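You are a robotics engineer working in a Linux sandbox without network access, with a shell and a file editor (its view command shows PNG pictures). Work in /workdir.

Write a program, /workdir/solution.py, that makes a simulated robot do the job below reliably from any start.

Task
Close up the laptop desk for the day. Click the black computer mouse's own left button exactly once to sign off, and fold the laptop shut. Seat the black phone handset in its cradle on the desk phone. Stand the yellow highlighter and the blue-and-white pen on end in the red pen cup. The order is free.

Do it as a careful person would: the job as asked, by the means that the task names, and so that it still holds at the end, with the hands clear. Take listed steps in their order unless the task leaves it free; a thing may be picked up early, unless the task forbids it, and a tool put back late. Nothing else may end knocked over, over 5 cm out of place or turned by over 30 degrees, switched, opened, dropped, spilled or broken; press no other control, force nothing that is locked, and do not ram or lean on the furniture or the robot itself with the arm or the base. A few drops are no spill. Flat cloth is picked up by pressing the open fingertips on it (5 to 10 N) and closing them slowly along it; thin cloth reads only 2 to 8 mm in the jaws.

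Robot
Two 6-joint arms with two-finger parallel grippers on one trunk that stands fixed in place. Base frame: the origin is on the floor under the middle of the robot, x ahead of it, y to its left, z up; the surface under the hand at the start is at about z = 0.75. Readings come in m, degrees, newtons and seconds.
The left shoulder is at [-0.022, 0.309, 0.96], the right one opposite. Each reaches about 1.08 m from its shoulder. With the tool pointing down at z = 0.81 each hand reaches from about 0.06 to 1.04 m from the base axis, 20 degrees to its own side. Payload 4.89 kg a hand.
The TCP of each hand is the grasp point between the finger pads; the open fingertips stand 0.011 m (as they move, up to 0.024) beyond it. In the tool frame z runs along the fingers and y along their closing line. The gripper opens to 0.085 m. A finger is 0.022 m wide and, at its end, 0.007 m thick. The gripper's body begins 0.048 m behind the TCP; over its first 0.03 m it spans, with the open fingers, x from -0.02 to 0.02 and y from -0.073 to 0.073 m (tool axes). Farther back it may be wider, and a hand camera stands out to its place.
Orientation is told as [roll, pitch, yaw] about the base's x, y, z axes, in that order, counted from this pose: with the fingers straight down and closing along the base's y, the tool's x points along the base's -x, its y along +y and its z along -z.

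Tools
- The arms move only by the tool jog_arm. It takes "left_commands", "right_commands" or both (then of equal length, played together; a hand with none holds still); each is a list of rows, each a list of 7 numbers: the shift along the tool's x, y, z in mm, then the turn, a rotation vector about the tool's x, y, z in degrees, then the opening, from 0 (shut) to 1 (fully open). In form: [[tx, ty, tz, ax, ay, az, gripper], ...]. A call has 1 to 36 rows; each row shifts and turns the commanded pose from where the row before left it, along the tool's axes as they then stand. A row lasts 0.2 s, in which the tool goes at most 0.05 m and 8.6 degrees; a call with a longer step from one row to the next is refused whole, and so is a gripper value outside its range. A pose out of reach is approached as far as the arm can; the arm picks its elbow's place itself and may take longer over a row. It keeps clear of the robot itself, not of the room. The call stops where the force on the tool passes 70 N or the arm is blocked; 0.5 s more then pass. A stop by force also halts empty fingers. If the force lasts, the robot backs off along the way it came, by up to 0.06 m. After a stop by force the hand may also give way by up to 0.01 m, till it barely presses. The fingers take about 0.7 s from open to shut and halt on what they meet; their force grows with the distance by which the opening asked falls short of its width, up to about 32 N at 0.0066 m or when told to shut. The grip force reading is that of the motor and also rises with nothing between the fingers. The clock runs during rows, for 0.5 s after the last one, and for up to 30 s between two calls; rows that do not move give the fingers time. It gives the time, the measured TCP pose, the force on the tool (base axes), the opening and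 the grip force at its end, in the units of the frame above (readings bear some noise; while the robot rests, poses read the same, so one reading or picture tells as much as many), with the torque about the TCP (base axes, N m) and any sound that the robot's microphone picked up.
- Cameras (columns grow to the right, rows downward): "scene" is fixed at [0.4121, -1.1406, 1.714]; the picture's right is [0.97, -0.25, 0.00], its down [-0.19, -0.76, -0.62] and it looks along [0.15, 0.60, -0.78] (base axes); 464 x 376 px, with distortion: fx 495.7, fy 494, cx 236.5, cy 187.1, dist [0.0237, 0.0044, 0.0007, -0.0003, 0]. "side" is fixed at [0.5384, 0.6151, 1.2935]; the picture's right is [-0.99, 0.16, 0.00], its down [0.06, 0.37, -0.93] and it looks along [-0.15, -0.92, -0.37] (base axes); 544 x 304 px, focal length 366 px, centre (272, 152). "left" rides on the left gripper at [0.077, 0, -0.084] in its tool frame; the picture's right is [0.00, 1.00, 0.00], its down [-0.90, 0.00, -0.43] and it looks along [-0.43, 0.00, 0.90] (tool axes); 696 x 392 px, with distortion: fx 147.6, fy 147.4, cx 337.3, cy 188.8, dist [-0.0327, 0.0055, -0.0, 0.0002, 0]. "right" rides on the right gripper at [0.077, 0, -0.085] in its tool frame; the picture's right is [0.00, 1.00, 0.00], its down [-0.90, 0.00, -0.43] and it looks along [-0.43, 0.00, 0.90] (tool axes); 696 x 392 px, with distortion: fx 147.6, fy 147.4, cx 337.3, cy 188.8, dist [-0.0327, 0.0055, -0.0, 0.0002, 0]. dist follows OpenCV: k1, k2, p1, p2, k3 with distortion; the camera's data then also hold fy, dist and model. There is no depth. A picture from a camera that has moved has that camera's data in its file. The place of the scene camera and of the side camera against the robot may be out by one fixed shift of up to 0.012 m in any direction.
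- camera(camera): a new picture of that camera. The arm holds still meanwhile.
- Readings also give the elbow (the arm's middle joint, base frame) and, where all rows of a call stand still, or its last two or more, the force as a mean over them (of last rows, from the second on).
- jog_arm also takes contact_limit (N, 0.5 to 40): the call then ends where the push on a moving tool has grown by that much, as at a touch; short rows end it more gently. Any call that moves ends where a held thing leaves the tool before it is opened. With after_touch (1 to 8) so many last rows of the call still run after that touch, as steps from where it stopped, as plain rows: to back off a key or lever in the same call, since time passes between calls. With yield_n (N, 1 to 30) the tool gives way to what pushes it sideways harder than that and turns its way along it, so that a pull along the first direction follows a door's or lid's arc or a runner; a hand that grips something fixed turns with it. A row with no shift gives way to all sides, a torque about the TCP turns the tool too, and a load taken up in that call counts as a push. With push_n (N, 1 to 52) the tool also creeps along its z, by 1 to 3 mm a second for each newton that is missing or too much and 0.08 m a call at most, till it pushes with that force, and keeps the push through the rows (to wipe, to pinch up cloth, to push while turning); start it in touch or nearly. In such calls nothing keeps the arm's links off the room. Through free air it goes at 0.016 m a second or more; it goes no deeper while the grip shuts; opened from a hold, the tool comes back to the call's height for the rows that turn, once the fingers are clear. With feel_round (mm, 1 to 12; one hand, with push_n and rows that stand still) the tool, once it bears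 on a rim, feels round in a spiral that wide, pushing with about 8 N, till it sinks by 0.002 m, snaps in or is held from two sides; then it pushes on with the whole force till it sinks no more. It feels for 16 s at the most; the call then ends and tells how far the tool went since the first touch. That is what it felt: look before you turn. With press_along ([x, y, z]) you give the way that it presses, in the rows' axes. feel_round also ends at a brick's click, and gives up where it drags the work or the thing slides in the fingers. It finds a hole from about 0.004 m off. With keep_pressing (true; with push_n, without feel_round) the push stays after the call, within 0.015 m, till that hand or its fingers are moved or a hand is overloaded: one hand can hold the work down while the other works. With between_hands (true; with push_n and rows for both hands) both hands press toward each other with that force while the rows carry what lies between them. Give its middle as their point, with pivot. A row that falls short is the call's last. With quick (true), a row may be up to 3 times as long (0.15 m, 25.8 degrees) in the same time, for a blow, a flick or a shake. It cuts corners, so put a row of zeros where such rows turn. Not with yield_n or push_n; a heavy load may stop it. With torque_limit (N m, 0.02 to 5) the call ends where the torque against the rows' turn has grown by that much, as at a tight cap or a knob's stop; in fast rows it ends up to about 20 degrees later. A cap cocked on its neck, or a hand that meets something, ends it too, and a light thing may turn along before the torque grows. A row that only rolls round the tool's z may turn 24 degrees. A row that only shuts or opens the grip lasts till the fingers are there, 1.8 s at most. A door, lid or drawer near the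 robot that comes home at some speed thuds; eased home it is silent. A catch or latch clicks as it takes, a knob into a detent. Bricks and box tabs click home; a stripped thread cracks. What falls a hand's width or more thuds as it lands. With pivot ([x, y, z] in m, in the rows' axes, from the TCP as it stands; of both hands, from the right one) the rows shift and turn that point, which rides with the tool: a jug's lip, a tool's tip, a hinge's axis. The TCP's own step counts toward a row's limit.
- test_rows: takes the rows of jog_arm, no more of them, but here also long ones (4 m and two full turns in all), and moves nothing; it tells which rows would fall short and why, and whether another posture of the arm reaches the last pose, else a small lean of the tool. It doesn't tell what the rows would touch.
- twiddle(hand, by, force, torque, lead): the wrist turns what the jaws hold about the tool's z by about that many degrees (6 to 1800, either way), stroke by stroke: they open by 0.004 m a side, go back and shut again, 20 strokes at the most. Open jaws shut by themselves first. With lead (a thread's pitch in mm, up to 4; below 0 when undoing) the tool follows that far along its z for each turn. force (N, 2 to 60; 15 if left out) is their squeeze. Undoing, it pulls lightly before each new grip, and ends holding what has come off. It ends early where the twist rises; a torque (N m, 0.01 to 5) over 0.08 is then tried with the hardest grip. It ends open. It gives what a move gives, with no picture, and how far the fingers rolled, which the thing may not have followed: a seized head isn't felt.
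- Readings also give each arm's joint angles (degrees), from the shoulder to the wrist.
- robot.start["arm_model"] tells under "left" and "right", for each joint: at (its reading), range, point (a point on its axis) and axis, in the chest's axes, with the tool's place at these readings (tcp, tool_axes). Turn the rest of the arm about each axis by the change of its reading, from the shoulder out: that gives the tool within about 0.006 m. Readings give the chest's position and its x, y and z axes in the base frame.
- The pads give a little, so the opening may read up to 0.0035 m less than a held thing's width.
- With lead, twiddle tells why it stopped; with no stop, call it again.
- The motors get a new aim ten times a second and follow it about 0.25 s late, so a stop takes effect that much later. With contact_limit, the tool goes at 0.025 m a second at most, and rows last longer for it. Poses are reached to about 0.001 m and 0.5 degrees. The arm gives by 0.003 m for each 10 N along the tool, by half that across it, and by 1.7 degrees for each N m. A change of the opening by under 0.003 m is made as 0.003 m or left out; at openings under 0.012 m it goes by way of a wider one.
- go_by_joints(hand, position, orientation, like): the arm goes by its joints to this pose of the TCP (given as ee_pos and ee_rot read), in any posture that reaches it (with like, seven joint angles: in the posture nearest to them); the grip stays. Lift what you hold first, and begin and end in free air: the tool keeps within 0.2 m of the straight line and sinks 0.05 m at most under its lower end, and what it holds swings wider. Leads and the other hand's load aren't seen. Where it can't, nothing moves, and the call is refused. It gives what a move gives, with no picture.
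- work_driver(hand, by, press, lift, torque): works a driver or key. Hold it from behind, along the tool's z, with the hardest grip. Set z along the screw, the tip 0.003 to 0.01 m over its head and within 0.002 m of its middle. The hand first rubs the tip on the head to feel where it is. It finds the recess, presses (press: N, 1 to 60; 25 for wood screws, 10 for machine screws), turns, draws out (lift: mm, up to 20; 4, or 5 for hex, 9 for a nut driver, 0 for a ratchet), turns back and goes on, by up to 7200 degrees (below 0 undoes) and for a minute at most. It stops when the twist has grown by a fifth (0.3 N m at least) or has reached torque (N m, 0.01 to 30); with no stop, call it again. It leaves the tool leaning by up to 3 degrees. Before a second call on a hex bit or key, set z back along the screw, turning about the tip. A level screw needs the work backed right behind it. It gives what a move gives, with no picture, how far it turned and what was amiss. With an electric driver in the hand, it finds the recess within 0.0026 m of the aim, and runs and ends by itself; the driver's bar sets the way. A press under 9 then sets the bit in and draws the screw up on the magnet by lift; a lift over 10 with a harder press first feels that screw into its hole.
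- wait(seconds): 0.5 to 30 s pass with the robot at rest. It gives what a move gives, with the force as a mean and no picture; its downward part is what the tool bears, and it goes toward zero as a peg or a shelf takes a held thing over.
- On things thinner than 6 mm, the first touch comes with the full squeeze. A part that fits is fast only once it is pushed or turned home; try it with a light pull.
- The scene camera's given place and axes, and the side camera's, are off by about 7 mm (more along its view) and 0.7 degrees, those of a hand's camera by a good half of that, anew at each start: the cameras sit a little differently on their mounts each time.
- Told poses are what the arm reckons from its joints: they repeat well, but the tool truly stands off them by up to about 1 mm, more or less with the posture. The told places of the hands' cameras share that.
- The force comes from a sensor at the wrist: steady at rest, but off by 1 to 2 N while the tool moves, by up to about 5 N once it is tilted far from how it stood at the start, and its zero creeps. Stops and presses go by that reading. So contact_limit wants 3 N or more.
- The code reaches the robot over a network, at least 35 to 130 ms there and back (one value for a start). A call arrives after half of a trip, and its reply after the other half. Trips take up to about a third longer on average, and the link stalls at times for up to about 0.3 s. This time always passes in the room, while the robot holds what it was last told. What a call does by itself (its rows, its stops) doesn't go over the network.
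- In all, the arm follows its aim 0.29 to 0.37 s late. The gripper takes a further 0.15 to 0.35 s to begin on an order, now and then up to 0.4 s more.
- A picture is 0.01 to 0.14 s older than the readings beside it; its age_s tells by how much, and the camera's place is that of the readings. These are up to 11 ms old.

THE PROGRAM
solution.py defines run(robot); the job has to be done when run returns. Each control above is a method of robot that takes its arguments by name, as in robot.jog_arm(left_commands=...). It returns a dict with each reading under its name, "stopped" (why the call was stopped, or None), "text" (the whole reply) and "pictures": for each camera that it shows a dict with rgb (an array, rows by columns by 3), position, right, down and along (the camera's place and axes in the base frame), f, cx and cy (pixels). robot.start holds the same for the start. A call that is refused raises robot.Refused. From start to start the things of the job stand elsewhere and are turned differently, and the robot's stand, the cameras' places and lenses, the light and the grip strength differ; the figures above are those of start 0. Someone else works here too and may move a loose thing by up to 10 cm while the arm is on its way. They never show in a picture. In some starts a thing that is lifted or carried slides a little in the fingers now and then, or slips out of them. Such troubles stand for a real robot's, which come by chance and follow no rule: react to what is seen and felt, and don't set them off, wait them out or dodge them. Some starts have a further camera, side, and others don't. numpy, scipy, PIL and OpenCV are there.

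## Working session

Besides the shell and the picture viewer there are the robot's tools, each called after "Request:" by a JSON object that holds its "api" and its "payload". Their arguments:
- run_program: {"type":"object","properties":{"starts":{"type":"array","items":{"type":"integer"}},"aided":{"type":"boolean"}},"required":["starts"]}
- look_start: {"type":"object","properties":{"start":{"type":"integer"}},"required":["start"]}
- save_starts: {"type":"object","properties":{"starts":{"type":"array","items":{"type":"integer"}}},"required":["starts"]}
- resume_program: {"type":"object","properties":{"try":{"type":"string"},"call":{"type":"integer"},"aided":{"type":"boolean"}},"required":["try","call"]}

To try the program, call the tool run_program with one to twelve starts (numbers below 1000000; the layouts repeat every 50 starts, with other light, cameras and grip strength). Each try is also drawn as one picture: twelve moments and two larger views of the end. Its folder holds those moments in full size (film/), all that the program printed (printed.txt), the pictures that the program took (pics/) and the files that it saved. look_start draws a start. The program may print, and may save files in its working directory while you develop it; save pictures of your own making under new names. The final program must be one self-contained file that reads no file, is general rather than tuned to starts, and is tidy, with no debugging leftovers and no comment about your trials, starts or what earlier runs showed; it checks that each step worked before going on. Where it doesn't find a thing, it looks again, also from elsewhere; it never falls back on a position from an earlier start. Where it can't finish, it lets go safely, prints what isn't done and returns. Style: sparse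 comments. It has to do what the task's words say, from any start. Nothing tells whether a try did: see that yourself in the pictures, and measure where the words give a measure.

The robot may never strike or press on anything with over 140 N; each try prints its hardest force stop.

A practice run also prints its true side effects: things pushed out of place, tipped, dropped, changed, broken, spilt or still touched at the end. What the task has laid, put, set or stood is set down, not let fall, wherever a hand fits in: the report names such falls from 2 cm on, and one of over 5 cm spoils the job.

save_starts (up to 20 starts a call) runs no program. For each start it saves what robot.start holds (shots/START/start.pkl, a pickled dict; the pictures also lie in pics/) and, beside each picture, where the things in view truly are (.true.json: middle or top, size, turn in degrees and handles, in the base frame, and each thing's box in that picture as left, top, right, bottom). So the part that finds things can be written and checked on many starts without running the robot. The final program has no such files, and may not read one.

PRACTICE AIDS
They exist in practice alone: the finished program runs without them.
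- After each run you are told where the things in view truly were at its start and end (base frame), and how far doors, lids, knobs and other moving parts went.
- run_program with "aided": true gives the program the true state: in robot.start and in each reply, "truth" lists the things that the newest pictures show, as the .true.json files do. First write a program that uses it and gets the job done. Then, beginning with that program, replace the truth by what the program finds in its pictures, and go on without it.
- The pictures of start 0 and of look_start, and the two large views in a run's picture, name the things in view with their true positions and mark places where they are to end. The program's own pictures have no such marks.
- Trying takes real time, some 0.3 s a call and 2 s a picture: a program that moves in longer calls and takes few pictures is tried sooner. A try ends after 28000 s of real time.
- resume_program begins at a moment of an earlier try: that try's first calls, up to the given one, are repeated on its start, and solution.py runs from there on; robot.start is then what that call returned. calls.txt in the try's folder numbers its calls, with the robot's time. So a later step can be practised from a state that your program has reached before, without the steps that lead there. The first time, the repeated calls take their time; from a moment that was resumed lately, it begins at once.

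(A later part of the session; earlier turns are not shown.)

```bash
cd /workdir && cat src/job.py
```

```text
# ---------------------------------------------------------------- grasps

HOVER, JAW_PLAY = 0.06 * UP, 0.024

# The tool's pose in the stick's frame, the width between the jaws, and the end that points up later (1 is the head).
Grasp = namedtuple("Grasp", "tool width end")


def lying(T):
    return abs(T[2, 2]) < 0.7


def side_grasps(stick, T, ends, tilts, depths):
    """Takes a lying stick near one end, with a corner of the pads down at the desk."""
    for end, tilt, depth in product(ends, tilts, depths):
        along = -end * T[:3, 2]
        width, height = (2 * abs(axis @ T[:3, :3]) @ stick.half for axis in (np.cross(UP, along), UP))
        R = pointing(bearing(along), tilt, 180)
        corner = T[:3, 3] - along * (stick.half[2] - depth) + (0.001 - height / 2) * UP
        yield Grasp(np.linalg.inv(T) @ pose(R, corner - R @ (-0.011, 0, fingertip(width))), width, end)


def end_grasps(stick, T):
    """The highlighter is shorter than the cup is deep, so the fingers have to be nearly in line with it."""
    tilts, depth = ((60, 50), 0.014) if stick is HIGHLIGHTER else ((40, 30, 20, 10), 0.024)
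    return side_grasps(stick, T, (1, -1), tilts, [depth])


def top_grasp(heading, tilt, roll=0):
    """Takes the standing handset near its head."""
    R = pointing(heading, tilt, roll)
    width = 2 * abs(R[:, 1]) @ HANDSET.half
    return Grasp(pose(R, (HANDSET.half[2] - 0.025) * UP - R @ (0, 0, fingertip(width) - 0.017)), width, 1)


def on_end(stick, grasp, foot, heading, lean=0, toward=0):
    """The tool pose that stands a held stick on foot, with the fingers pointing along the heading."""
    up = grasp.end * grasp.tool[2, :3]
    ahead = UP - up[2] * up
    ahead /= norm(ahead)
    R = turn(level(toward + 90), lean) @ turn(UP, heading) @ np.array([ahead, np.cross(up, ahead), up])
    return pose(R, foot - R @ apply(np.linalg.inv(grasp.tool), -grasp.end * stick.half[2] * UP))


def leaning(foot, side, back):
    R = turn(X, -side) @ turn(Y, -back)
    return pose(R, foot + HANDSET.half[2] * R[:, 2])


def best_first(options):
    return sorted(options, key=lambda option: -option[0])


# ---------------------------------------------------------------- the job

ATTEMPTS = 8
PARKED = pose(pointing(0), (0.42, 0.48, 1.2))
BUTTON = np.array([0.043, 0.019, 0.034])  # where the shut fingertips meet the mouse, in its frame
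BESIDE_POCKET, OVER_RIM, OVER_CUP, CUP_LEAN = -0.03, 0.008, 0.125, 14
BACKED_OFF = pose(p=-0.05 * UP)
PECKS = ((0, 0), (0.004, 0), (-0.004, 0), (0, 0.004), (0, -0.004), (0.008, 0), (-0.008, 0),
         (0.004, 0.004), (-0.004, 0.004), (-0.004, -0.004), (0.004, -0.004))


class Job:
    def __init__(self, robot):
        self.robot, self.arm = robot, Arm(robot)
        self.desk = Desk(robot, self.arm)
        self.held = self.taken_from = self.handset_stood = None
        self.cup_holds, self.tried = [], set()

    # ------------------------------------------------------------ carrying

    def approach_room(self, stick, T, grasp):
        goal = T @ grasp.tool
        return self.arm.path_clearance(line(goal, shifted(goal, HOVER)), opening=grasp.width + JAW_PLAY,
                                       ignore=(stick.name, "desk"))

    def can_carry(self, stick, T, grasp, goal):
        lifted = shifted(T @ grasp.tool, HOVER)
        return (self.arm.route(lifted, opening=grasp.width + JAW_PLAY) is not None and self.arm.route(
            goal, lifted, opening=grasp.width, load=stick.load(grasp.tool), ignore=(stick.name,)) is not None)

    def pick(self, stick, T, grasp):
        """Takes the stick at T and lifts it; gives the grasp as it came out."""
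        arm, goal = self.arm, T @ grasp.tool
        arm.opening = grasp.width + JAW_PLAY
        if lying(T):
            for height in (0.115 * UP, HOVER):
                arm.travel(shifted(goal, height))
                if CUP in self.desk.seen:
                    self.desk.glimpse(CUP)
        arm.travel(shifted(goal, HOVER))
        self.desk.confirm(stick)
        if self.approach_room(stick, T, grasp) < 0.003:
            raise Setback("something has come in the way of the hand")
        ready = shifted(goal, 0.006 * lying(T) * UP)
        if not arm.move(ready, 0.005, contact_limit=5):
            raise Setback("the fingers met something beside the " + stick.name)
        arm.settle(ready)
        if lying(T):
            arm.lower(0.012, 3)
            arm.ease(0.0007 - goal[2, 2] * (fingertip(grasp.width) - fingertip(arm.opening)))
        self.held, self.taken_from, arm.load_width = stick, arm.pose, grasp.width
        arm.grip(0)
        if not 2 * stick.half[0] - 0.004 < arm.width < grasp.width + 0.01:
            raise Setback("the fingers missed the " + stick.name)
        grasp = Grasp(np.linalg.inv(T) @ arm.pose, arm.width, grasp.end)
        arm.load, arm.load_width = stick.load(grasp.tool), arm.width
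        del arm.obstacles[stick.name]
        arm.move(shifted(arm.pose, HOVER))
        return grasp

    def let_go(self, gap, away):
        arm = self.arm
        self.held, arm.load = None, NO_LOAD
        arm.grip(arm.load_width + gap)
        arm.move(shifted(arm.pose, away), 0.01)

    def set_down(self, place):
        arm = self.arm
        arm.travel(shifted(place, HOVER))
        if arm.move(shifted(place, 0.02 * UP), 0.005, contact_limit=4):
            arm.lower(0.03, 3)
        arm.ease()
        self.let_go(0.016, HOVER)

    def free_spot(self, stick):
        """The point of the desk before the arm that has most room round it, and room for the hand above it."""
        points = Grid((0.4, -0.75), (0.65, -0.3), 0.01).at(DESK + 0.005).reshape(-1, 3)
        shapes = [s for name, group in self.arm.obstacles.items() if name not in ("desk", stick.name) for s in group]
        rooms = [np.minimum(shape.distance(points), shape.distance(points + 0.22 * UP) - 0.12) for shape in shapes]
        return points[np.min(rooms, 0).argmax()] - 0.005 * UP

    def move_aside(self, stick, T, grasps, places_for):
        """Sets a stick down where the hand has most room; earlier grasps are preferred."""
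        arm, options = self.arm, []
        for rank, grasp in enumerate(grasps):
            room, places = self.approach_room(stick, T, grasp), places_for(grasp)
            if room > 0.004:
                rooms = np.minimum(arm.clearance(places, grasp.width + JAW_PLAY, ignore=(stick.name, "desk")), 0.03)
                scores = min(room, 0.02) + rooms - 0.00005 * arm.swing(T @ grasp.tool, places) - 0.0005 * rank
                options += [(score, grasp, place) for score, place, far in zip(scores, places, rooms) if far > 0.008]
        for _, grasp, place in best_first(options)[:20]:
            if self.can_carry(stick, T, grasp, shifted(place, HOVER)):
                taken = self.pick(stick, T, grasp)
                return self.set_down(place @ np.linalg.inv(grasp.tool) @ taken.tool)
        raise Setback("there is no room to take the " + stick.name)

    def recover(self):
        """Leaves the hand empty and clear of the desk."""
        arm = self.arm
        try:
            if len(arm.load):
                arm.rise(min(0.05, max(TOUR_HEIGHT - arm.pose[2, 3], 0)))
                self.set_down(self.taken_from)
        except Setback:
            if len(arm.load):
                arm.load = NO_LOAD
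                arm.lower(arm.pose[2, 3] - DESK, 3, 0.005)
        if self.held:
            self.let_go(0.012, HOVER)
        elif arm.pose[2, 3] < TOUR_HEIGHT - 0.1:
            arm.move(shifted(arm.pose, HOVER))

    # ------------------------------------------------------------ handset

    def cradle_way(self, grasp):
        """A score and the tool's poses beside, over and in the pocket. A lean keeps the wrist off the copier."""
        ways = list(product((4, 6, 8, 10), (0, 2, 4), (0, 0.005, 0.01), (0, 2, 4)))
        stops = []
        for side, back, drop, more in ways:
            foot = POCKET_FLOOR + drop + 0.0003 * side
            offset = np.tan(np.radians((back, -side, 0))) * (POCKET_RIM - foot) / 2
            stops.append([leaning((BESIDE_POCKET, 0, POCKET_RIM + 0.0003 * side), side, 0),
                          leaning((0, 0, POCKET_RIM + OVER_RIM), side, back + more), leaning(offset + foot * UP, side, back)])
        stops = self.desk[PHONE] @ np.array(stops) @ grasp.tool
        rooms = self.arm.clearance(stops.reshape(-1, 4, 4), 0.062, NO_LOAD, ("handset",)).reshape(-1, 3).min(1)
        scores = np.interp(rooms, (0, 0.005, 0.012), (0, 0.015, 0.022)) - np.array(ways) @ (0.001, 0.001, 0.6, 0.0005)
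        scores[rooms < 0.001] = -1
        return scores.max(), stops[scores.argmax()]

    def cradle_grasp(self, T):
        """A pose of the standing handset and a grasp that leads from there to the cradle, or None."""
        options = []
        for tilt in range(12, 27, 2):
            grasp = top_grasp(0, tilt)
            score, (beside, _, seat) = self.cradle_way(grasp)
            for H in (T, T @ pose(turn(UP, 180))):
                room = self.approach_room(HANDSET, H, grasp)
                if room > 0.008 and score > -1:
                    score_here = score + 0.5 * min(room, 0.025) - 0.00002 * self.arm.swing(H @ grasp.tool, [seat])[0]
                    options.append((score_here, H, grasp, beside))
        for _, H, grasp, beside in best_first(options):
            if self.can_carry(HANDSET, H, grasp, beside @ BACKED_OFF):
                return H, grasp

    def restand_handset(self, T):
        """Stands a fallen or cornered handset on a free spot."""
        spot = self.free_spot(HANDSET)
        if lying(T):
            end = 1 if self.handset_stood is None or T[:3, 2] @ (T - self.handset_stood)[:3, 3] > 0 else -1
            grasps = side_grasps(HANDSET, T, [end], (45, 35, 25, 15), (0.055, 0.04))
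        else:
            grasps = (top_grasp(heading, tilt, roll) for tilt, heading, roll in product((10, 25, 40, 55), range(0, 360, 90), (0, 180)))
        self.move_aside(HANDSET, T, grasps, lambda grasp: [on_end(HANDSET, grasp, spot, a) for a in range(0, 360, 30)])
        self.desk.expect(HANDSET, spot)

    def lower_into_cradle(self, grasp):
        arm, phone = self.arm, self.desk[PHONE]
        score, (beside, entry, seat) = self.cradle_way(grasp)
        if score == -1 or abs(grasp.width - 2 * HANDSET.half[1]) > 0.004:
            raise Setback("the handset sits badly in the fingers")
        arm.travel(beside @ BACKED_OFF)
        # A touch on the cradle's top tells how far the handset has slid in the fingers.
        if arm.move(beside, 0.003, contact_limit=4) and not arm.lower(0.01, 4):
            raise Setback("the cradle was not felt")
        slide = max(arm.pose[2, 3] - beside[2, 3], 0)
        for u, v in PECKS:
            offset = phone[:3, :3] @ (u, v, slide)
            arm.rise(entry[2, 3] + slide - arm.pose[2, 3])
            arm.settle(shifted(entry, offset))
            if arm.move(shifted(seat, offset), 0.0015, contact_limit=4):
                arm.lower(0.003, 4)
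            if arm.pose[2, 3] < entry[2, 3] + slide - OVER_RIM - 0.014:
                arm.ease()
                self.let_go(0.016, 0.055 * UP - 0.02 * phone[:3, 0])
                arm.obstacles["handset"] = HANDSET.solids(phone @ leaning(POCKET_FLOOR * UP, 0, 0))
                return
        raise Setback("the handset does not go into the pocket")

    def seat_handset(self):
        desk = self.desk
        if HANDSET in self.tried and desk.in_cradle():
            return
        desk.find(PHONE)
        T, plan = desk.find(HANDSET), None
        if not lying(T):
            self.handset_stood, plan = T, self.cradle_grasp(T)
        if not plan:
            self.restand_handset(T)
            raise Setback("the handset had to be stood on a free spot first")
        grasp = self.pick(HANDSET, *plan)
        self.tried.add(HANDSET)
        self.lower_into_cradle(grasp)
        if not desk.in_cradle():
            raise Setback("the handset does not stand in its cradle")

    # ------------------------------------------------------------ mouse

    def click_mouse(self):
        arm, desk = self.arm, self.desk
        if MAT not in desk.seen:
            desk.find(MAT)
        mouse = desk.find(MOUSE)
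        arm.opening = 0
        presses = [mouse @ pose(pointing(heading), BUTTON + fingertip(0) * UP) for heading in (0, 180)]
        if not any(arm.reach(shifted(press := T, 0.03 * UP)) for T in presses):
            raise Setback("there is no room over the mouse")
        desk.confirm(MOUSE)
        clicks, limit = arm.clicks, 6 if MOUSE in self.tried else 4
        self.tried.add(MOUSE)
        if arm.move(shifted(press, 0.008 * UP), 0.005, contact_limit=4) and arm.clicks == clicks:
            arm.settle(shifted(press, 0.008 * UP))
            arm.jog([[0, 0, 1.5, 0, 0, 0]] * 12 + [[0, 0, -10, 0, 0, 0]] * 3, contact_limit=limit, after_touch=3)
        arm.move(shifted(press, 0.05 * UP))
        if arm.clicks == clicks:
            raise Setback("the mouse did not click")

    # ------------------------------------------------------------ laptop

    def lid_stroke(self, offset, tilt, roll):
        """The side of the shut fingers bears on the lid's edge, which holds the base down; then their tips take over."""
        laptop, start = self.desk[LAPTOP], self.desk.lid_angle + 10
        R, lap, path = pointing(bearing(laptop[:3, 0]), tilt, roll), 0.018, []
        underside = -0.011 * np.sign(R[2, 0])
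        for angle in np.linspace(start, 0, int(start / 1.5) + 2):
            by_edge = angle > 90 - tilt
            spot = apply(lid_frame(laptop, angle), (lap * (not by_edge) - LID_LENGTH, offset, LID_BACK))
            path.append(pose(R, spot - R @ (underside, 0, fingertip(0) - lap * by_edge)))

    def close_laptop(self):
        arm, desk = self.arm, self.desk
        desk.find(LAPTOP)
        arm.opening, options = 0, []
        for offset, tilt, roll in product(np.linspace(-0.12, 0.12, 9), (50, 40, 25), (0, 180)):
            path = self.lid_stroke(offset, tilt, roll)
            room = arm.path_clearance(path[::3], ignore=("lid", "laptop"))
            if room > 0.008:
                options.append((min(room, 0.03) - 0.08 * abs(offset) + 0.001 * tilt, path))
        for _, path in best_first(options)[:6]:
            if arm.reach(shifted(path[0], 0.025 * UP)):
                break
        else:
            raise Setback("there is no room to fold the lid")
        desk.confirm(LAPTOP)
        if not arm.move(path[0], 0.005, contact_limit=8):
            raise Setback("the fingers met something behind the lid")
        arm.follow(path, contact_limit=40)
        for _ in range(3):
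            if arm.pose[2, 3] < path[-1][2, 3] + 0.02 and arm.force[2] < 45 and not arm.lower(0.008, 7):
                continue
            if arm.pose[2, 3] < path[-1][2, 3] + 0.002:
                break
        gap = arm.pose[2, 3] - path[-1][2, 3]
        arm.move(shifted(arm.pose, 0.05 * UP - 0.04 * path[-1][:3, 2]))
        desk.find(LAPTOP)
        if gap > 0.004 or desk.lid_angle > 8:
            raise Setback("the lid is still open")

    # ------------------------------------------------------------ pens

    def cup_places(self, stick, grasp):
        """Scores, tool poses and heights over the floor at which the held stick can be let go in the cup."""
        arm, cup = self.arm, self.desk[CUP]
        floor = np.r_[cup[:2, 3], Cup.FLOOR + stick.half[0] * np.sin(np.radians(CUP_LEAN))]
        ways = list(product(range(0, 360, 15), ((0, 0.004), (0, 0.01), (60, 0.012), (-60, 0.012), (110, 0.012), (-110, 0.012))))
        places = [on_end(stick, grasp, floor + out * level(heading + side), heading, CUP_LEAN, heading + side)
                  for heading, (side, out) in ways]
        drops = np.array([0, 0.003, 0.006, 0.009, 0.012, 0.03, 0.06, OVER_CUP])
        poses = [shifted(T, drop * UP) for T in places for drop in drops]
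        inside = [Cup(floor, hollow=True)] + [s for other, T in self.cup_holds for s in other.solids(cup @ T)]
        opening, ignore = grasp.width + 0.008, ("cup", "cup contents", stick.name)
        tight = arm.clearance(poses, opening, stick.load(grasp.tool), ignore + ("desk",), inside).reshape(len(places), -1)
        wide = arm.clearance(poses, opening, NO_LOAD, ignore).reshape(len(places), -1).min(1)
        for T, rooms, far in zip(places, tight, wide):
            rooms = np.minimum.accumulate(rooms[::-1])[::-1]
            fits = np.nonzero(rooms[:5] > 0.002)[0]
            if len(fits) and far > 0.012:
                drop = drops[fits[0]]
                yield min(far, 0.03) - 1.5 * drop + 2 * min(rooms[fits[0]], 0.006), shifted(T, drop * UP), drop

    def cup_grasp(self, stick, T):
        """A grasp that leads from T to the cup, or None."""
        options = []
        for grasp in end_grasps(stick, T):
            room = self.approach_room(stick, T, grasp)
            places = list(self.cup_places(stick, grasp)) if room > 0.006 else []
            swings = self.arm.swing(T @ grasp.tool, [place for _, place, _ in places])
            options += [(score + min(room, 0.025) + 0.008 * grasp.end - 0.0001 * swing, grasp, place, drop)
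                        for (score, place, drop), swing in zip(places, swings)]
        for _, grasp, place, drop in best_first(options)[:20]:
            if self.can_carry(stick, T, grasp, shifted(place, (OVER_CUP - drop) * UP)):
                return grasp

    def lay_aside(self, stick, T):
        """Lays a cornered stick on a free spot, turned so that the hand can get at its end."""
        spot = self.free_spot(stick)
        goals = [pose(turn(UP, a) @ T[:3, :3], spot + (T[2, 3] - DESK) * UP) for a in range(0, 360, 30)]
        goals.sort(key=lambda goal: -self.approach_room(stick, goal, next(end_grasps(stick, goal))))
        grasps = side_grasps(stick, T, (1, -1), (0, 15, 30, 45), (stick.half[2], 0.014))
        self.move_aside(stick, T, grasps, lambda grasp: [goal @ grasp.tool for goal in goals[:3]])
        self.desk.expect(stick, spot)

    def hover_over_cup(self, stick, grasp):
        arm = self.arm
        options = [(score - 0.0001 * arm.swing(arm.pose, [place])[0], place, drop)
                   for score, place, drop in self.cup_places(stick, grasp)]
        for _, place, drop in best_first(options)[:12]:
            if arm.reach(shifted(place, (OVER_CUP - drop) * UP)):
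                return place, drop
        raise Setback("there is no room over the cup")

    def lower_into_cup(self, stick, grasp):
        """Gives the stick's pose in the cup's frame."""
        arm, desk = self.arm, self.desk
        for _ in range(3):
            cup = desk[CUP]
            place, drop = self.hover_over_cup(stick, grasp)
            if apart(desk.glimpse(CUP), cup) == 0:
                break
        else:
            raise Setback("the cup does not stay put")
        arm.settle(shifted(place, (OVER_CUP - drop) * UP))
        if arm.move(shifted(place, 0.015 * UP), 0.005, contact_limit=3):
            arm.lower(0.015 if drop else 0.017, 3)
        if arm.pose[2, 3] > place[2, 3] + 0.018 - drop:
            arm.move(shifted(place, (OVER_CUP - drop) * UP))
            raise Setback("the %s met something in the cup" % stick.name)
        self.let_go(0.008, 0.05 * UP - 0.02 * place[:3, 2])
        return np.linalg.inv(cup) @ place @ np.linalg.inv(grasp.tool)

    def stand_in_cup(self, stick):
        desk = self.desk
        if desk.in_cup(stick):
            return
        T = desk.find(stick)
        desk.glimpse(CUP)
        grasp = self.cup_grasp(stick, T)
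        if not grasp:
            self.lay_aside(stick, T)
            raise Setback("the %s had to be laid on a free spot first" % stick.name)
        standing = self.lower_into_cup(stick, self.pick(stick, T, grasp))
        self.arm.obstacles["cup contents"] = stick.solids(desk[CUP] @ standing)
        if not desk.in_cup(stick):
            raise Setback("the %s does not stand in the cup" % stick.name)
        self.cup_holds.append((stick, standing))

    # ------------------------------------------------------------ all of it

    def attempt(self, step):
        for _ in range(ATTEMPTS):
            try:
                step()
                return True
            except (Setback, self.robot.Refused) as trouble:
                print("Setback:", trouble)
                self.recover()
        return False

    def start(self):
        self.arm.follow(line(self.arm.pose_of("left"), PARKED, 0.04), hand="left")
        self.desk.survey()

    def run(self):
        steps = {"seat the handset": self.seat_handset, "click the mouse": self.click_mouse,
                 "shut the laptop": self.close_laptop, "stand the highlighter in the cup": lambda: self.stand_in_cup(HIGHLIGHTER),
                 "stand the pen in the cup": lambda: self.stand_in_cup(PEN)}
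        ready = self.attempt(self.start)
        left = [name for name, step in steps.items() if not (ready and self.attempt(step))]
        print("Not done: " + ", ".join(left) if left else "All done.")


def run(robot):
    Job(robot).run()
```

```bash
cd /workdir && cat src/desk.py
```

```text
# ---------------------------------------------------------------- the things

# One way that a thing can look: its coloured parts, the support that proves it, and its own frame above the desk.
Look = namedtuple("Look", "parts least rest", defaults=[np.eye(4)])
Sighting = namedtuple("Sighting", "margin frame look")


class Thing:
    """Sights are the heading, the angle from the vertical and the distance of each close look at its aim point."""

    def __init__(self, name, looks, yaws, sights, aim=(0, 0, 0), boxes=(), step=0.004):
        self.name, self.looks, self.yaws, self.step = name, looks, yaws, step
        self.sights, self.aim, self.boxes = sights, aim, boxes

    def solids(self, T):
        return [Cup(T[:3, 3])] if self is CUP else [Box(T, low, high) for low, high in self.boxes]


class Stick(Thing):
    """A long thing. Its frame has z along it toward its head and y across its wider side."""

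    def __init__(self, name, looks, yaws, sights, size, slack=0):
        self.half, self.slack = np.array(size) / 2, slack
        super().__init__(name, looks, yaws, sights, boxes=[(-self.half, self.half)])

    def load(self, grasp):
        """The room that it takes in the hand, with slack for sliding in the fingers."""
        return balls(np.linalg.inv(grasp), self.half + self.slack * UP, min(self.half[0], 0.007))


FLAT, ON_EDGE = np.c_[UP, -Y, X], np.c_[Y, UP, X]
POCKET_FLOOR, POCKET_RIM = 0.012, 0.042
LID_LENGTH, LID_BACK, HINGE = 0.215, 0.005, np.array([0.109, 0, 0.024])
LID = block((-LID_LENGTH, -0.175, 0), (0, 0.175, LID_BACK))
DOME = rings(*((0.014 + 0.0187 * np.sin(a), 0.0536 * np.cos(a), 0.0307 * np.cos(a)) for a in np.linspace(-0.7, 1.3, 7)))
PAD = np.vstack([rings((0.003, 0.04, 0.04)) + (x, y, 0) for x in (-0.05, 0.05) for y in (-0.07, 0.07)])
DISPLAY = np.array([(x, y, z) for x, z in ((0.0395, 0.0792), (0.0626, 0.0891)) for y in (-0.1285, -0.0385)])
SIGNAL_LIGHT = rings((0.0703, 0.0043, 0.0043)) + (0.0159, -0.1216, 0)

PHONE = Thing("phone",
              [Look([(block((-0.0862, -0.03, 0), (0.0805, 0.0301, POCKET_RIM)), "dark"), (DISPLAY, "pale"),
                     (SIGNAL_LIGHT, "pale")], 0.52)],
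              range(-90, 91, 5), [(-50, 40, 0.27), (-95, 25, 0.27)], (0, -0.05, 0.05),
              [((-0.088, -0.03, 0), (0.08, 0.03, POCKET_RIM))]
              + [((x, -0.14, 0), (0.08, -0.032, z)) for x, z in ((-0.088, 0.055), (-0.04, 0.075), (0.01, 0.092))])
LAPTOP = Thing("laptop", [Look([(block((-0.106, -0.174, 0), (0.111, 0.174, top)), "dark")], 0.5) for top in (0.013, 0.028)],
               range(-30, 31, 3), [(-60, 35, 0.38), (20, 30, 0.38)], (0, 0, 0.02),
               [((-0.11, -0.175, 0), (0.115, 0.175, 0.018))])
MAT = Thing("mat", [Look([(PAD, "dark")], 0.6)], range(-90, 90, 5), [(-80, 20, 0.3), (30, 20, 0.3)])
MOUSE = Thing("mouse", [Look([(DOME, "on mat", "off mat")], 0.2)],
              range(-80, 90, 10), [(-80, 20, 0.19), (30, 20, 0.19), (140, 20, 0.19)], (0, 0, 0.023),
              [((-0.053, -0.031, 0), (0.053, 0.031, 0.041))], 0.0025)
CUP = Thing("cup", [Look([(rings((0, 0.031, 0.031), (0.1035, 0.0426, 0.0426)), "red")], 0.5)],
            [0], [(-150, 0, 0.2)], (0, 0, Cup.RIM - DESK))
HANDSET = Stick("handset",
                [Look([(block((-0.0117, -0.0216, -0.002), (0.0117, 0.0216, 0.148), 0.007), "dark")], 0.45, pose(p=0.075 * UP)),
                 Look([(block((-0.074, -0.0216, 0), (0.074, 0.0216, 0.0245), 0.007), "dark")], 0.6, pose(FLAT, 0.013 * UP)),
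                 Look([(block((-0.074, -0.0117, 0), (0.074, 0.0117, 0.0445), 0.007), "dark")], 0.6, pose(ON_EDGE, 0.023 * UP))],
                range(0, 180, 10), [(-140, 25, 0.26), (-60, 25, 0.26), (-15, 0, 0.26), (30, 25, 0.26)],
                (0.026, 0.046, 0.15), 0.025)
HIGHLIGHTER = Stick("highlighter",
                    [Look([(block((-0.0107, -side, 0), (0.0395, side, 2 * up - 0.0015)), "yellow"),
                           (block((-0.04, -side, 0), (-0.0107, side, 2 * up - 0.0015)), "dark")], 0.42, pose(R, up * UP))
                     for R, side, up in ((FLAT, 0.012, 0.008), (ON_EDGE, 0.008, 0.012))],
                    range(0, 360, 12), [(0, 10, 0.22)], (0.016, 0.024, 0.081))
PEN = Stick("pen",
            [Look([(block((0.0238, -0.0048, 0.004), (0.07, 0.0048, 0.006)), "blue"),
                   (block((-0.059, -0.004, 0.004), (0.0238, 0.004, 0.006)), "pale")], 0.6, pose(FLAT, 0.0048 * UP))],
            range(0, 360, 5), [(0, 10, 0.22)], (0.0095, 0.0095, 0.14))


def furniture(phone):
    """What stands round the work, placed from the desk phone."""
    copier = phone @ placed(-0.185, -0.141, 0, 0)
    desk = copier @ placed(0, 0, 0, 50)
    return [Box(copier, (0, -0.39, 0), (0.36, 0, 0.275)), Box(copier, (0.003, -0.39, 0), (0.36, -0.007, 0.288)),
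            Box(copier, (-0.025, -0.33, 0), (0, -0.06, 0.12)), Box(copier, (-0.043, -0.365, 0.2), (0, -0.02, 0.265)),
            Box(copier, (0.012, -0.39, 0.27), (0.35, -0.053, 0.34)),  # paper stack
            Box(desk, (0.365, -1, 0), (1, 2, 1)), Box(desk, (0.22, -1, 0.56), (1, 2, 1)),  # wall and shelf
            Box(desk, (-0.02, 0.09, 0.565), (0.4, 0.165, 0.7)),  # lamp
            Box(desk, (0.21, -0.4, 0), (0.4, -0.125, 0.44)),  # plant and its leaves
            Box(desk, (0.208, -0.2, 0.25), (0.4, -0.069, 0.37)), Box(desk, (0.228, -0.2, 0.165), (0.4, -0.074, 0.25)),
            Box(desk @ placed(-0.037, 0.393, 0, 17), (0, 0, 0), (0.155, 0.45, 0.025)),  # keyboard
            Box(desk @ placed(-0.24, -0.035, 0, 35), (-0.08, -0.02, 0), (0.08, 0.02, 0.06)),  # stapler
            Box(desk, (0.12, 0.44, 0), (0.34, 0.72, 0.035))]  # cables


def lid_frame(laptop, angle):
    """Origin on the hinge, -x along the lid, z out of its back."""
    return laptop @ pose(turn(Y, angle), HINGE)


def split_at_mat(views, mat):
    """The black mouse shows by its sheen on the mat and by its darkness beside it."""
    for view in views:
        inside = view.covered(apply(mat, PAD), -3) & np.isfinite(view.layers["log"])
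        log, share = (cv2.GaussianBlur(np.float32(np.where(inside, a, 0)), (0, 0), 4) for a in (view.layers["log"], 1))
        view.layers["on mat"] = np.where(inside, 3 + (view.layers["log"] - log / (share + 1e-6)) / 0.13, np.nan)
        view.layers["off mat"] = np.where(view.covered(apply(mat, PAD), 2), np.nan, view.layers["dark"])


def apart(A, B):
    return norm(A[:2, 3] - B[:2, 3])


# ---------------------------------------------------------------- keeping track

WORK_AREA = (0.2, -1.0), (1.05, 0.2)
TOUR = ((0.45, -0.56, 0, 0), (0.55, -0.52, -15, 35), (0.52, -0.46, -85, 25), (0.58, -0.42, -140, 20),
        (0.44, -0.28, -140, 25), (0.46, -0.12, 0, 0), (0.48, -0.3, 70, 25))
TOUR_HEIGHT, CAMERA = 1.04, np.array([0.077, 0, -0.084])
SWINGS = (0, 20, -20, 40, -40, 70, -70, 110, -110, 150, -150)


class Desk:
    """Finds things with the hand's camera and tells the arm where they are."""

    def __init__(self, robot, arm):
        self.robot, self.arm = robot, arm
        self.mount, self.lid_angle, self.tours = np.eye(4), None, 0
        self.seen, self.misses, self.doubts = {}, Counter(), {}

    def __getitem__(self, thing):
        return self.seen[thing].frame @ self.seen[thing].look.rest

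    def look(self):
        self.arm.jog([[0] * 6])
        return View(self.robot.camera(camera="right")["pictures"]["right"], self.arm.pose, self.arm.width, self.mount)

    def tour(self):
        """Pictures of the whole desk, from other sides each time."""
        self.arm.open_if_empty()
        swing = SWINGS[self.tours % 3]
        self.tours += 1
        stops = (pose(pointing(heading + swing, tilt), (x, y, TOUR_HEIGHT)) for x, y, heading, tilt in TOUR)
        views = [self.look() for stop in stops if self.arm.reach(stop, 0.02)]
        if not views:
            raise Setback("there is no room to look round")
        return views

    def close_views(self, target, sights, swing=0):
        self.arm.open_if_empty()
        views = []
        for heading, zenith, distance in sights:
            for more, farther in sorted(product(SWINGS, (0, 0.04, 0.09)), key=lambda way: abs(way[0]) + 800 * way[1]):
                R, ray = (pointing(heading + swing + more, tilt) for tilt in (zenith - 10, zenith))
                if self.arm.reach(pose(R, target - (distance + farther) * ray[:, 2] - R @ CAMERA), 0.02):
                    views.append(self.look())
                    break
        if not views:
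            raise Setback("there is no room for a close look")
        return views

    def survey(self):
        views = self.tour()
        self.mount = find_mount(views)
        for view in views:
            view.mount = self.mount
        for thing in (PHONE, LAPTOP, MAT, MOUSE, CUP, HANDSET, HIGHLIGHTER, PEN):
            if thing is not MOUSE or MAT in self.seen:
                best = self.sightings(thing, views)[0]
                if best.margin > (0 if thing in (PHONE, MAT) else -0.12):
                    self.note(thing, best, views)
            if PHONE not in self.seen:
                raise Setback("the desk phone is not in sight")

    def prepare(self, thing, views):
        if thing is MOUSE:
            split_at_mat(views, fit(views, MAT.looks[0].parts, self[MAT]))
        return views

    def vacant(self, thing, point):
        """Whether nothing else that is known takes up this point."""
        others = [shape for name, group in self.arm.obstacles.items() if name != thing.name for shape in group]
        return not isinstance(thing, Stick) or min(shape.distance(point) for shape in others) > 0

    def sightings(self, thing, views, near=None):
        """The likeliest places of a thing, best first; a positive margin proves one."""
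        self.prepare(thing, views)
        near = self[MAT] if near is None and thing is MOUSE else near
        grid = Grid(*(WORK_AREA if near is None else near[:2, 3] + [[-0.17], [0.17]]), thing.step)
        rough, found = [], []
        for look in thing.looks:
            frames = (T for T in search(views, look.parts, grid, thing.yaws) if self.vacant(thing, (T @ look.rest)[:3, 3]))
            last = [self.seen[thing].frame] if thing in self.seen and self.seen[thing].look is look else []
            for T in last + list(islice(frames, 12)):
                T = fit(views, look.parts, T, reaches=(4, 2))
                rough.append(Sighting(support(views, look.parts, T) - look.least, T, look))
        for _, T, look in sorted(rough, key=lambda s: -s.margin)[:6]:
            T = fit(views, look.parts, T)
            found.append(Sighting(support(views, look.parts, T) - look.least, T, look))
        found.sort(key=lambda s: -s.margin)
        return [s for i, s in enumerate(found) if all(apart(s.frame, better.frame) > 0.04 for better in found[:i])]

    def note(self, thing, sighting, views):
        if thing is PHONE and (PHONE not in self.seen or apart(self[PHONE], sighting.frame) < 0.02):
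            self.arm.obstacles["furniture"] = furniture(sighting.frame)
        self.seen[thing] = sighting
        T = self[thing]
        self.arm.obstacles[thing.name] = thing.solids(T)
        if thing is LAPTOP:
            self.lid_angle = max(range(0, 130), key=lambda angle: support(views, [(LID, "dark")], lid_frame(T, angle)))
            self.arm.obstacles["lid"] = [Box(lid_frame(T, self.lid_angle), (-0.22, -0.175, -0.006), (0, 0.175, 0.006))]

    def expect(self, stick, spot):
        self.note(stick, Sighting(0, pose(p=spot), stick.looks[0]), [])

    def guesses(self, thing):
        if thing in self.seen:
            yield self[thing]
        for _, T, look in [s for s in self.sightings(thing, self.tour()) if s.margin > -0.2][:3]:
            yield T @ look.rest

    def find(self, thing):
        """Measures a thing from close by; where it is gone, looks over the whole desk for it."""
        for guess in self.guesses(thing):
            for _ in range(3):
                views = self.close_views(apply(guess, thing.aim), thing.sights, SWINGS[self.misses[thing] % 5])
                best, *others = self.sightings(thing, views, guess)
                proven = best.margin > max([0] + [other.margin + 0.08 for other in others])
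                aimed, guess = guess, best.frame @ best.look.rest
                if proven and apart(aimed, guess) < 0.03:
                    self.note(thing, best, views)
                    return guess
                self.misses[thing] += not proven
                if best.margin < -0.1:
                    break
        raise Setback("the %s is not in sight" % thing.name)

    def confirm(self, thing):
        """A last look before the hand closes in. A place that was doubted and then found again stands."""
        views, (_, T, look) = self.prepare(thing, [self.look()]), self.seen[thing]
        parts = [(apply(lid_frame(np.eye(4), self.lid_angle), LID), "dark")] if thing is LAPTOP else look.parts
        now = fit(views, parts, T)
        if support(views, parts, now) < 0.35 or apart(now, T) > 0.008:
            if thing not in self.doubts or apart(self.doubts[thing], T) > 0.005:
                self.doubts[thing] = T
                raise Setback("the %s has moved" % thing.name)

    def glimpse(self, thing):
        """Where a thing stands now, seen from where the hand is; if it is gone, the hand goes to look and comes back."""
        arm, views, (_, T, look) = self.arm, [self.look()], self.seen[thing]
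        best = self.sightings(thing, views, T)[0]
        if best.margin > 0 and apart(best.frame, T) > 0.006:
            self.note(thing, best, views)
        elif best.margin <= 0 and support(views, look.parts, T) < 0:
            here, opening = arm.pose, arm.opening
            arm.rise(0.06)
            self.find(thing)
            arm.opening = opening
            arm.reach(here)
        return self[thing]

    def in_cup(self, stick):
        """Whether the stick's colour shows in the cup from straight above, and it does not lie beside it."""
        cup, view = self.find(CUP), self.look()
        mouth = rings((0.105, 0.039, 0.039), (0.14, 0.055, 0.055) if stick is PEN else (0.1, 0.039, 0.039))
        spots = view.layers[stick.looks[0].parts[0][1]][view.covered(apply(cup, mouth), 0)] > 0.5
        area = spots.sum() * ((view.origin[2] - Cup.RIM) / view.focal[0]) ** 2
        return area > 40e-6 and self.sightings(stick, [view], cup)[0].margin < 0

    def in_cradle(self):
        """Whether the handset stands upright in the pocket."""
        seated, parts = self[PHONE] @ pose(p=POCKET_FLOOR * UP), HANDSET.looks[0].parts
        views = self.close_views(apply(seated, 0.08 * UP), [(-20, 50, 0.27)])
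        now = fit(views, parts, seated)
        return support(views, parts, now) > 0.25 and apart(now, seated) < 0.012
```

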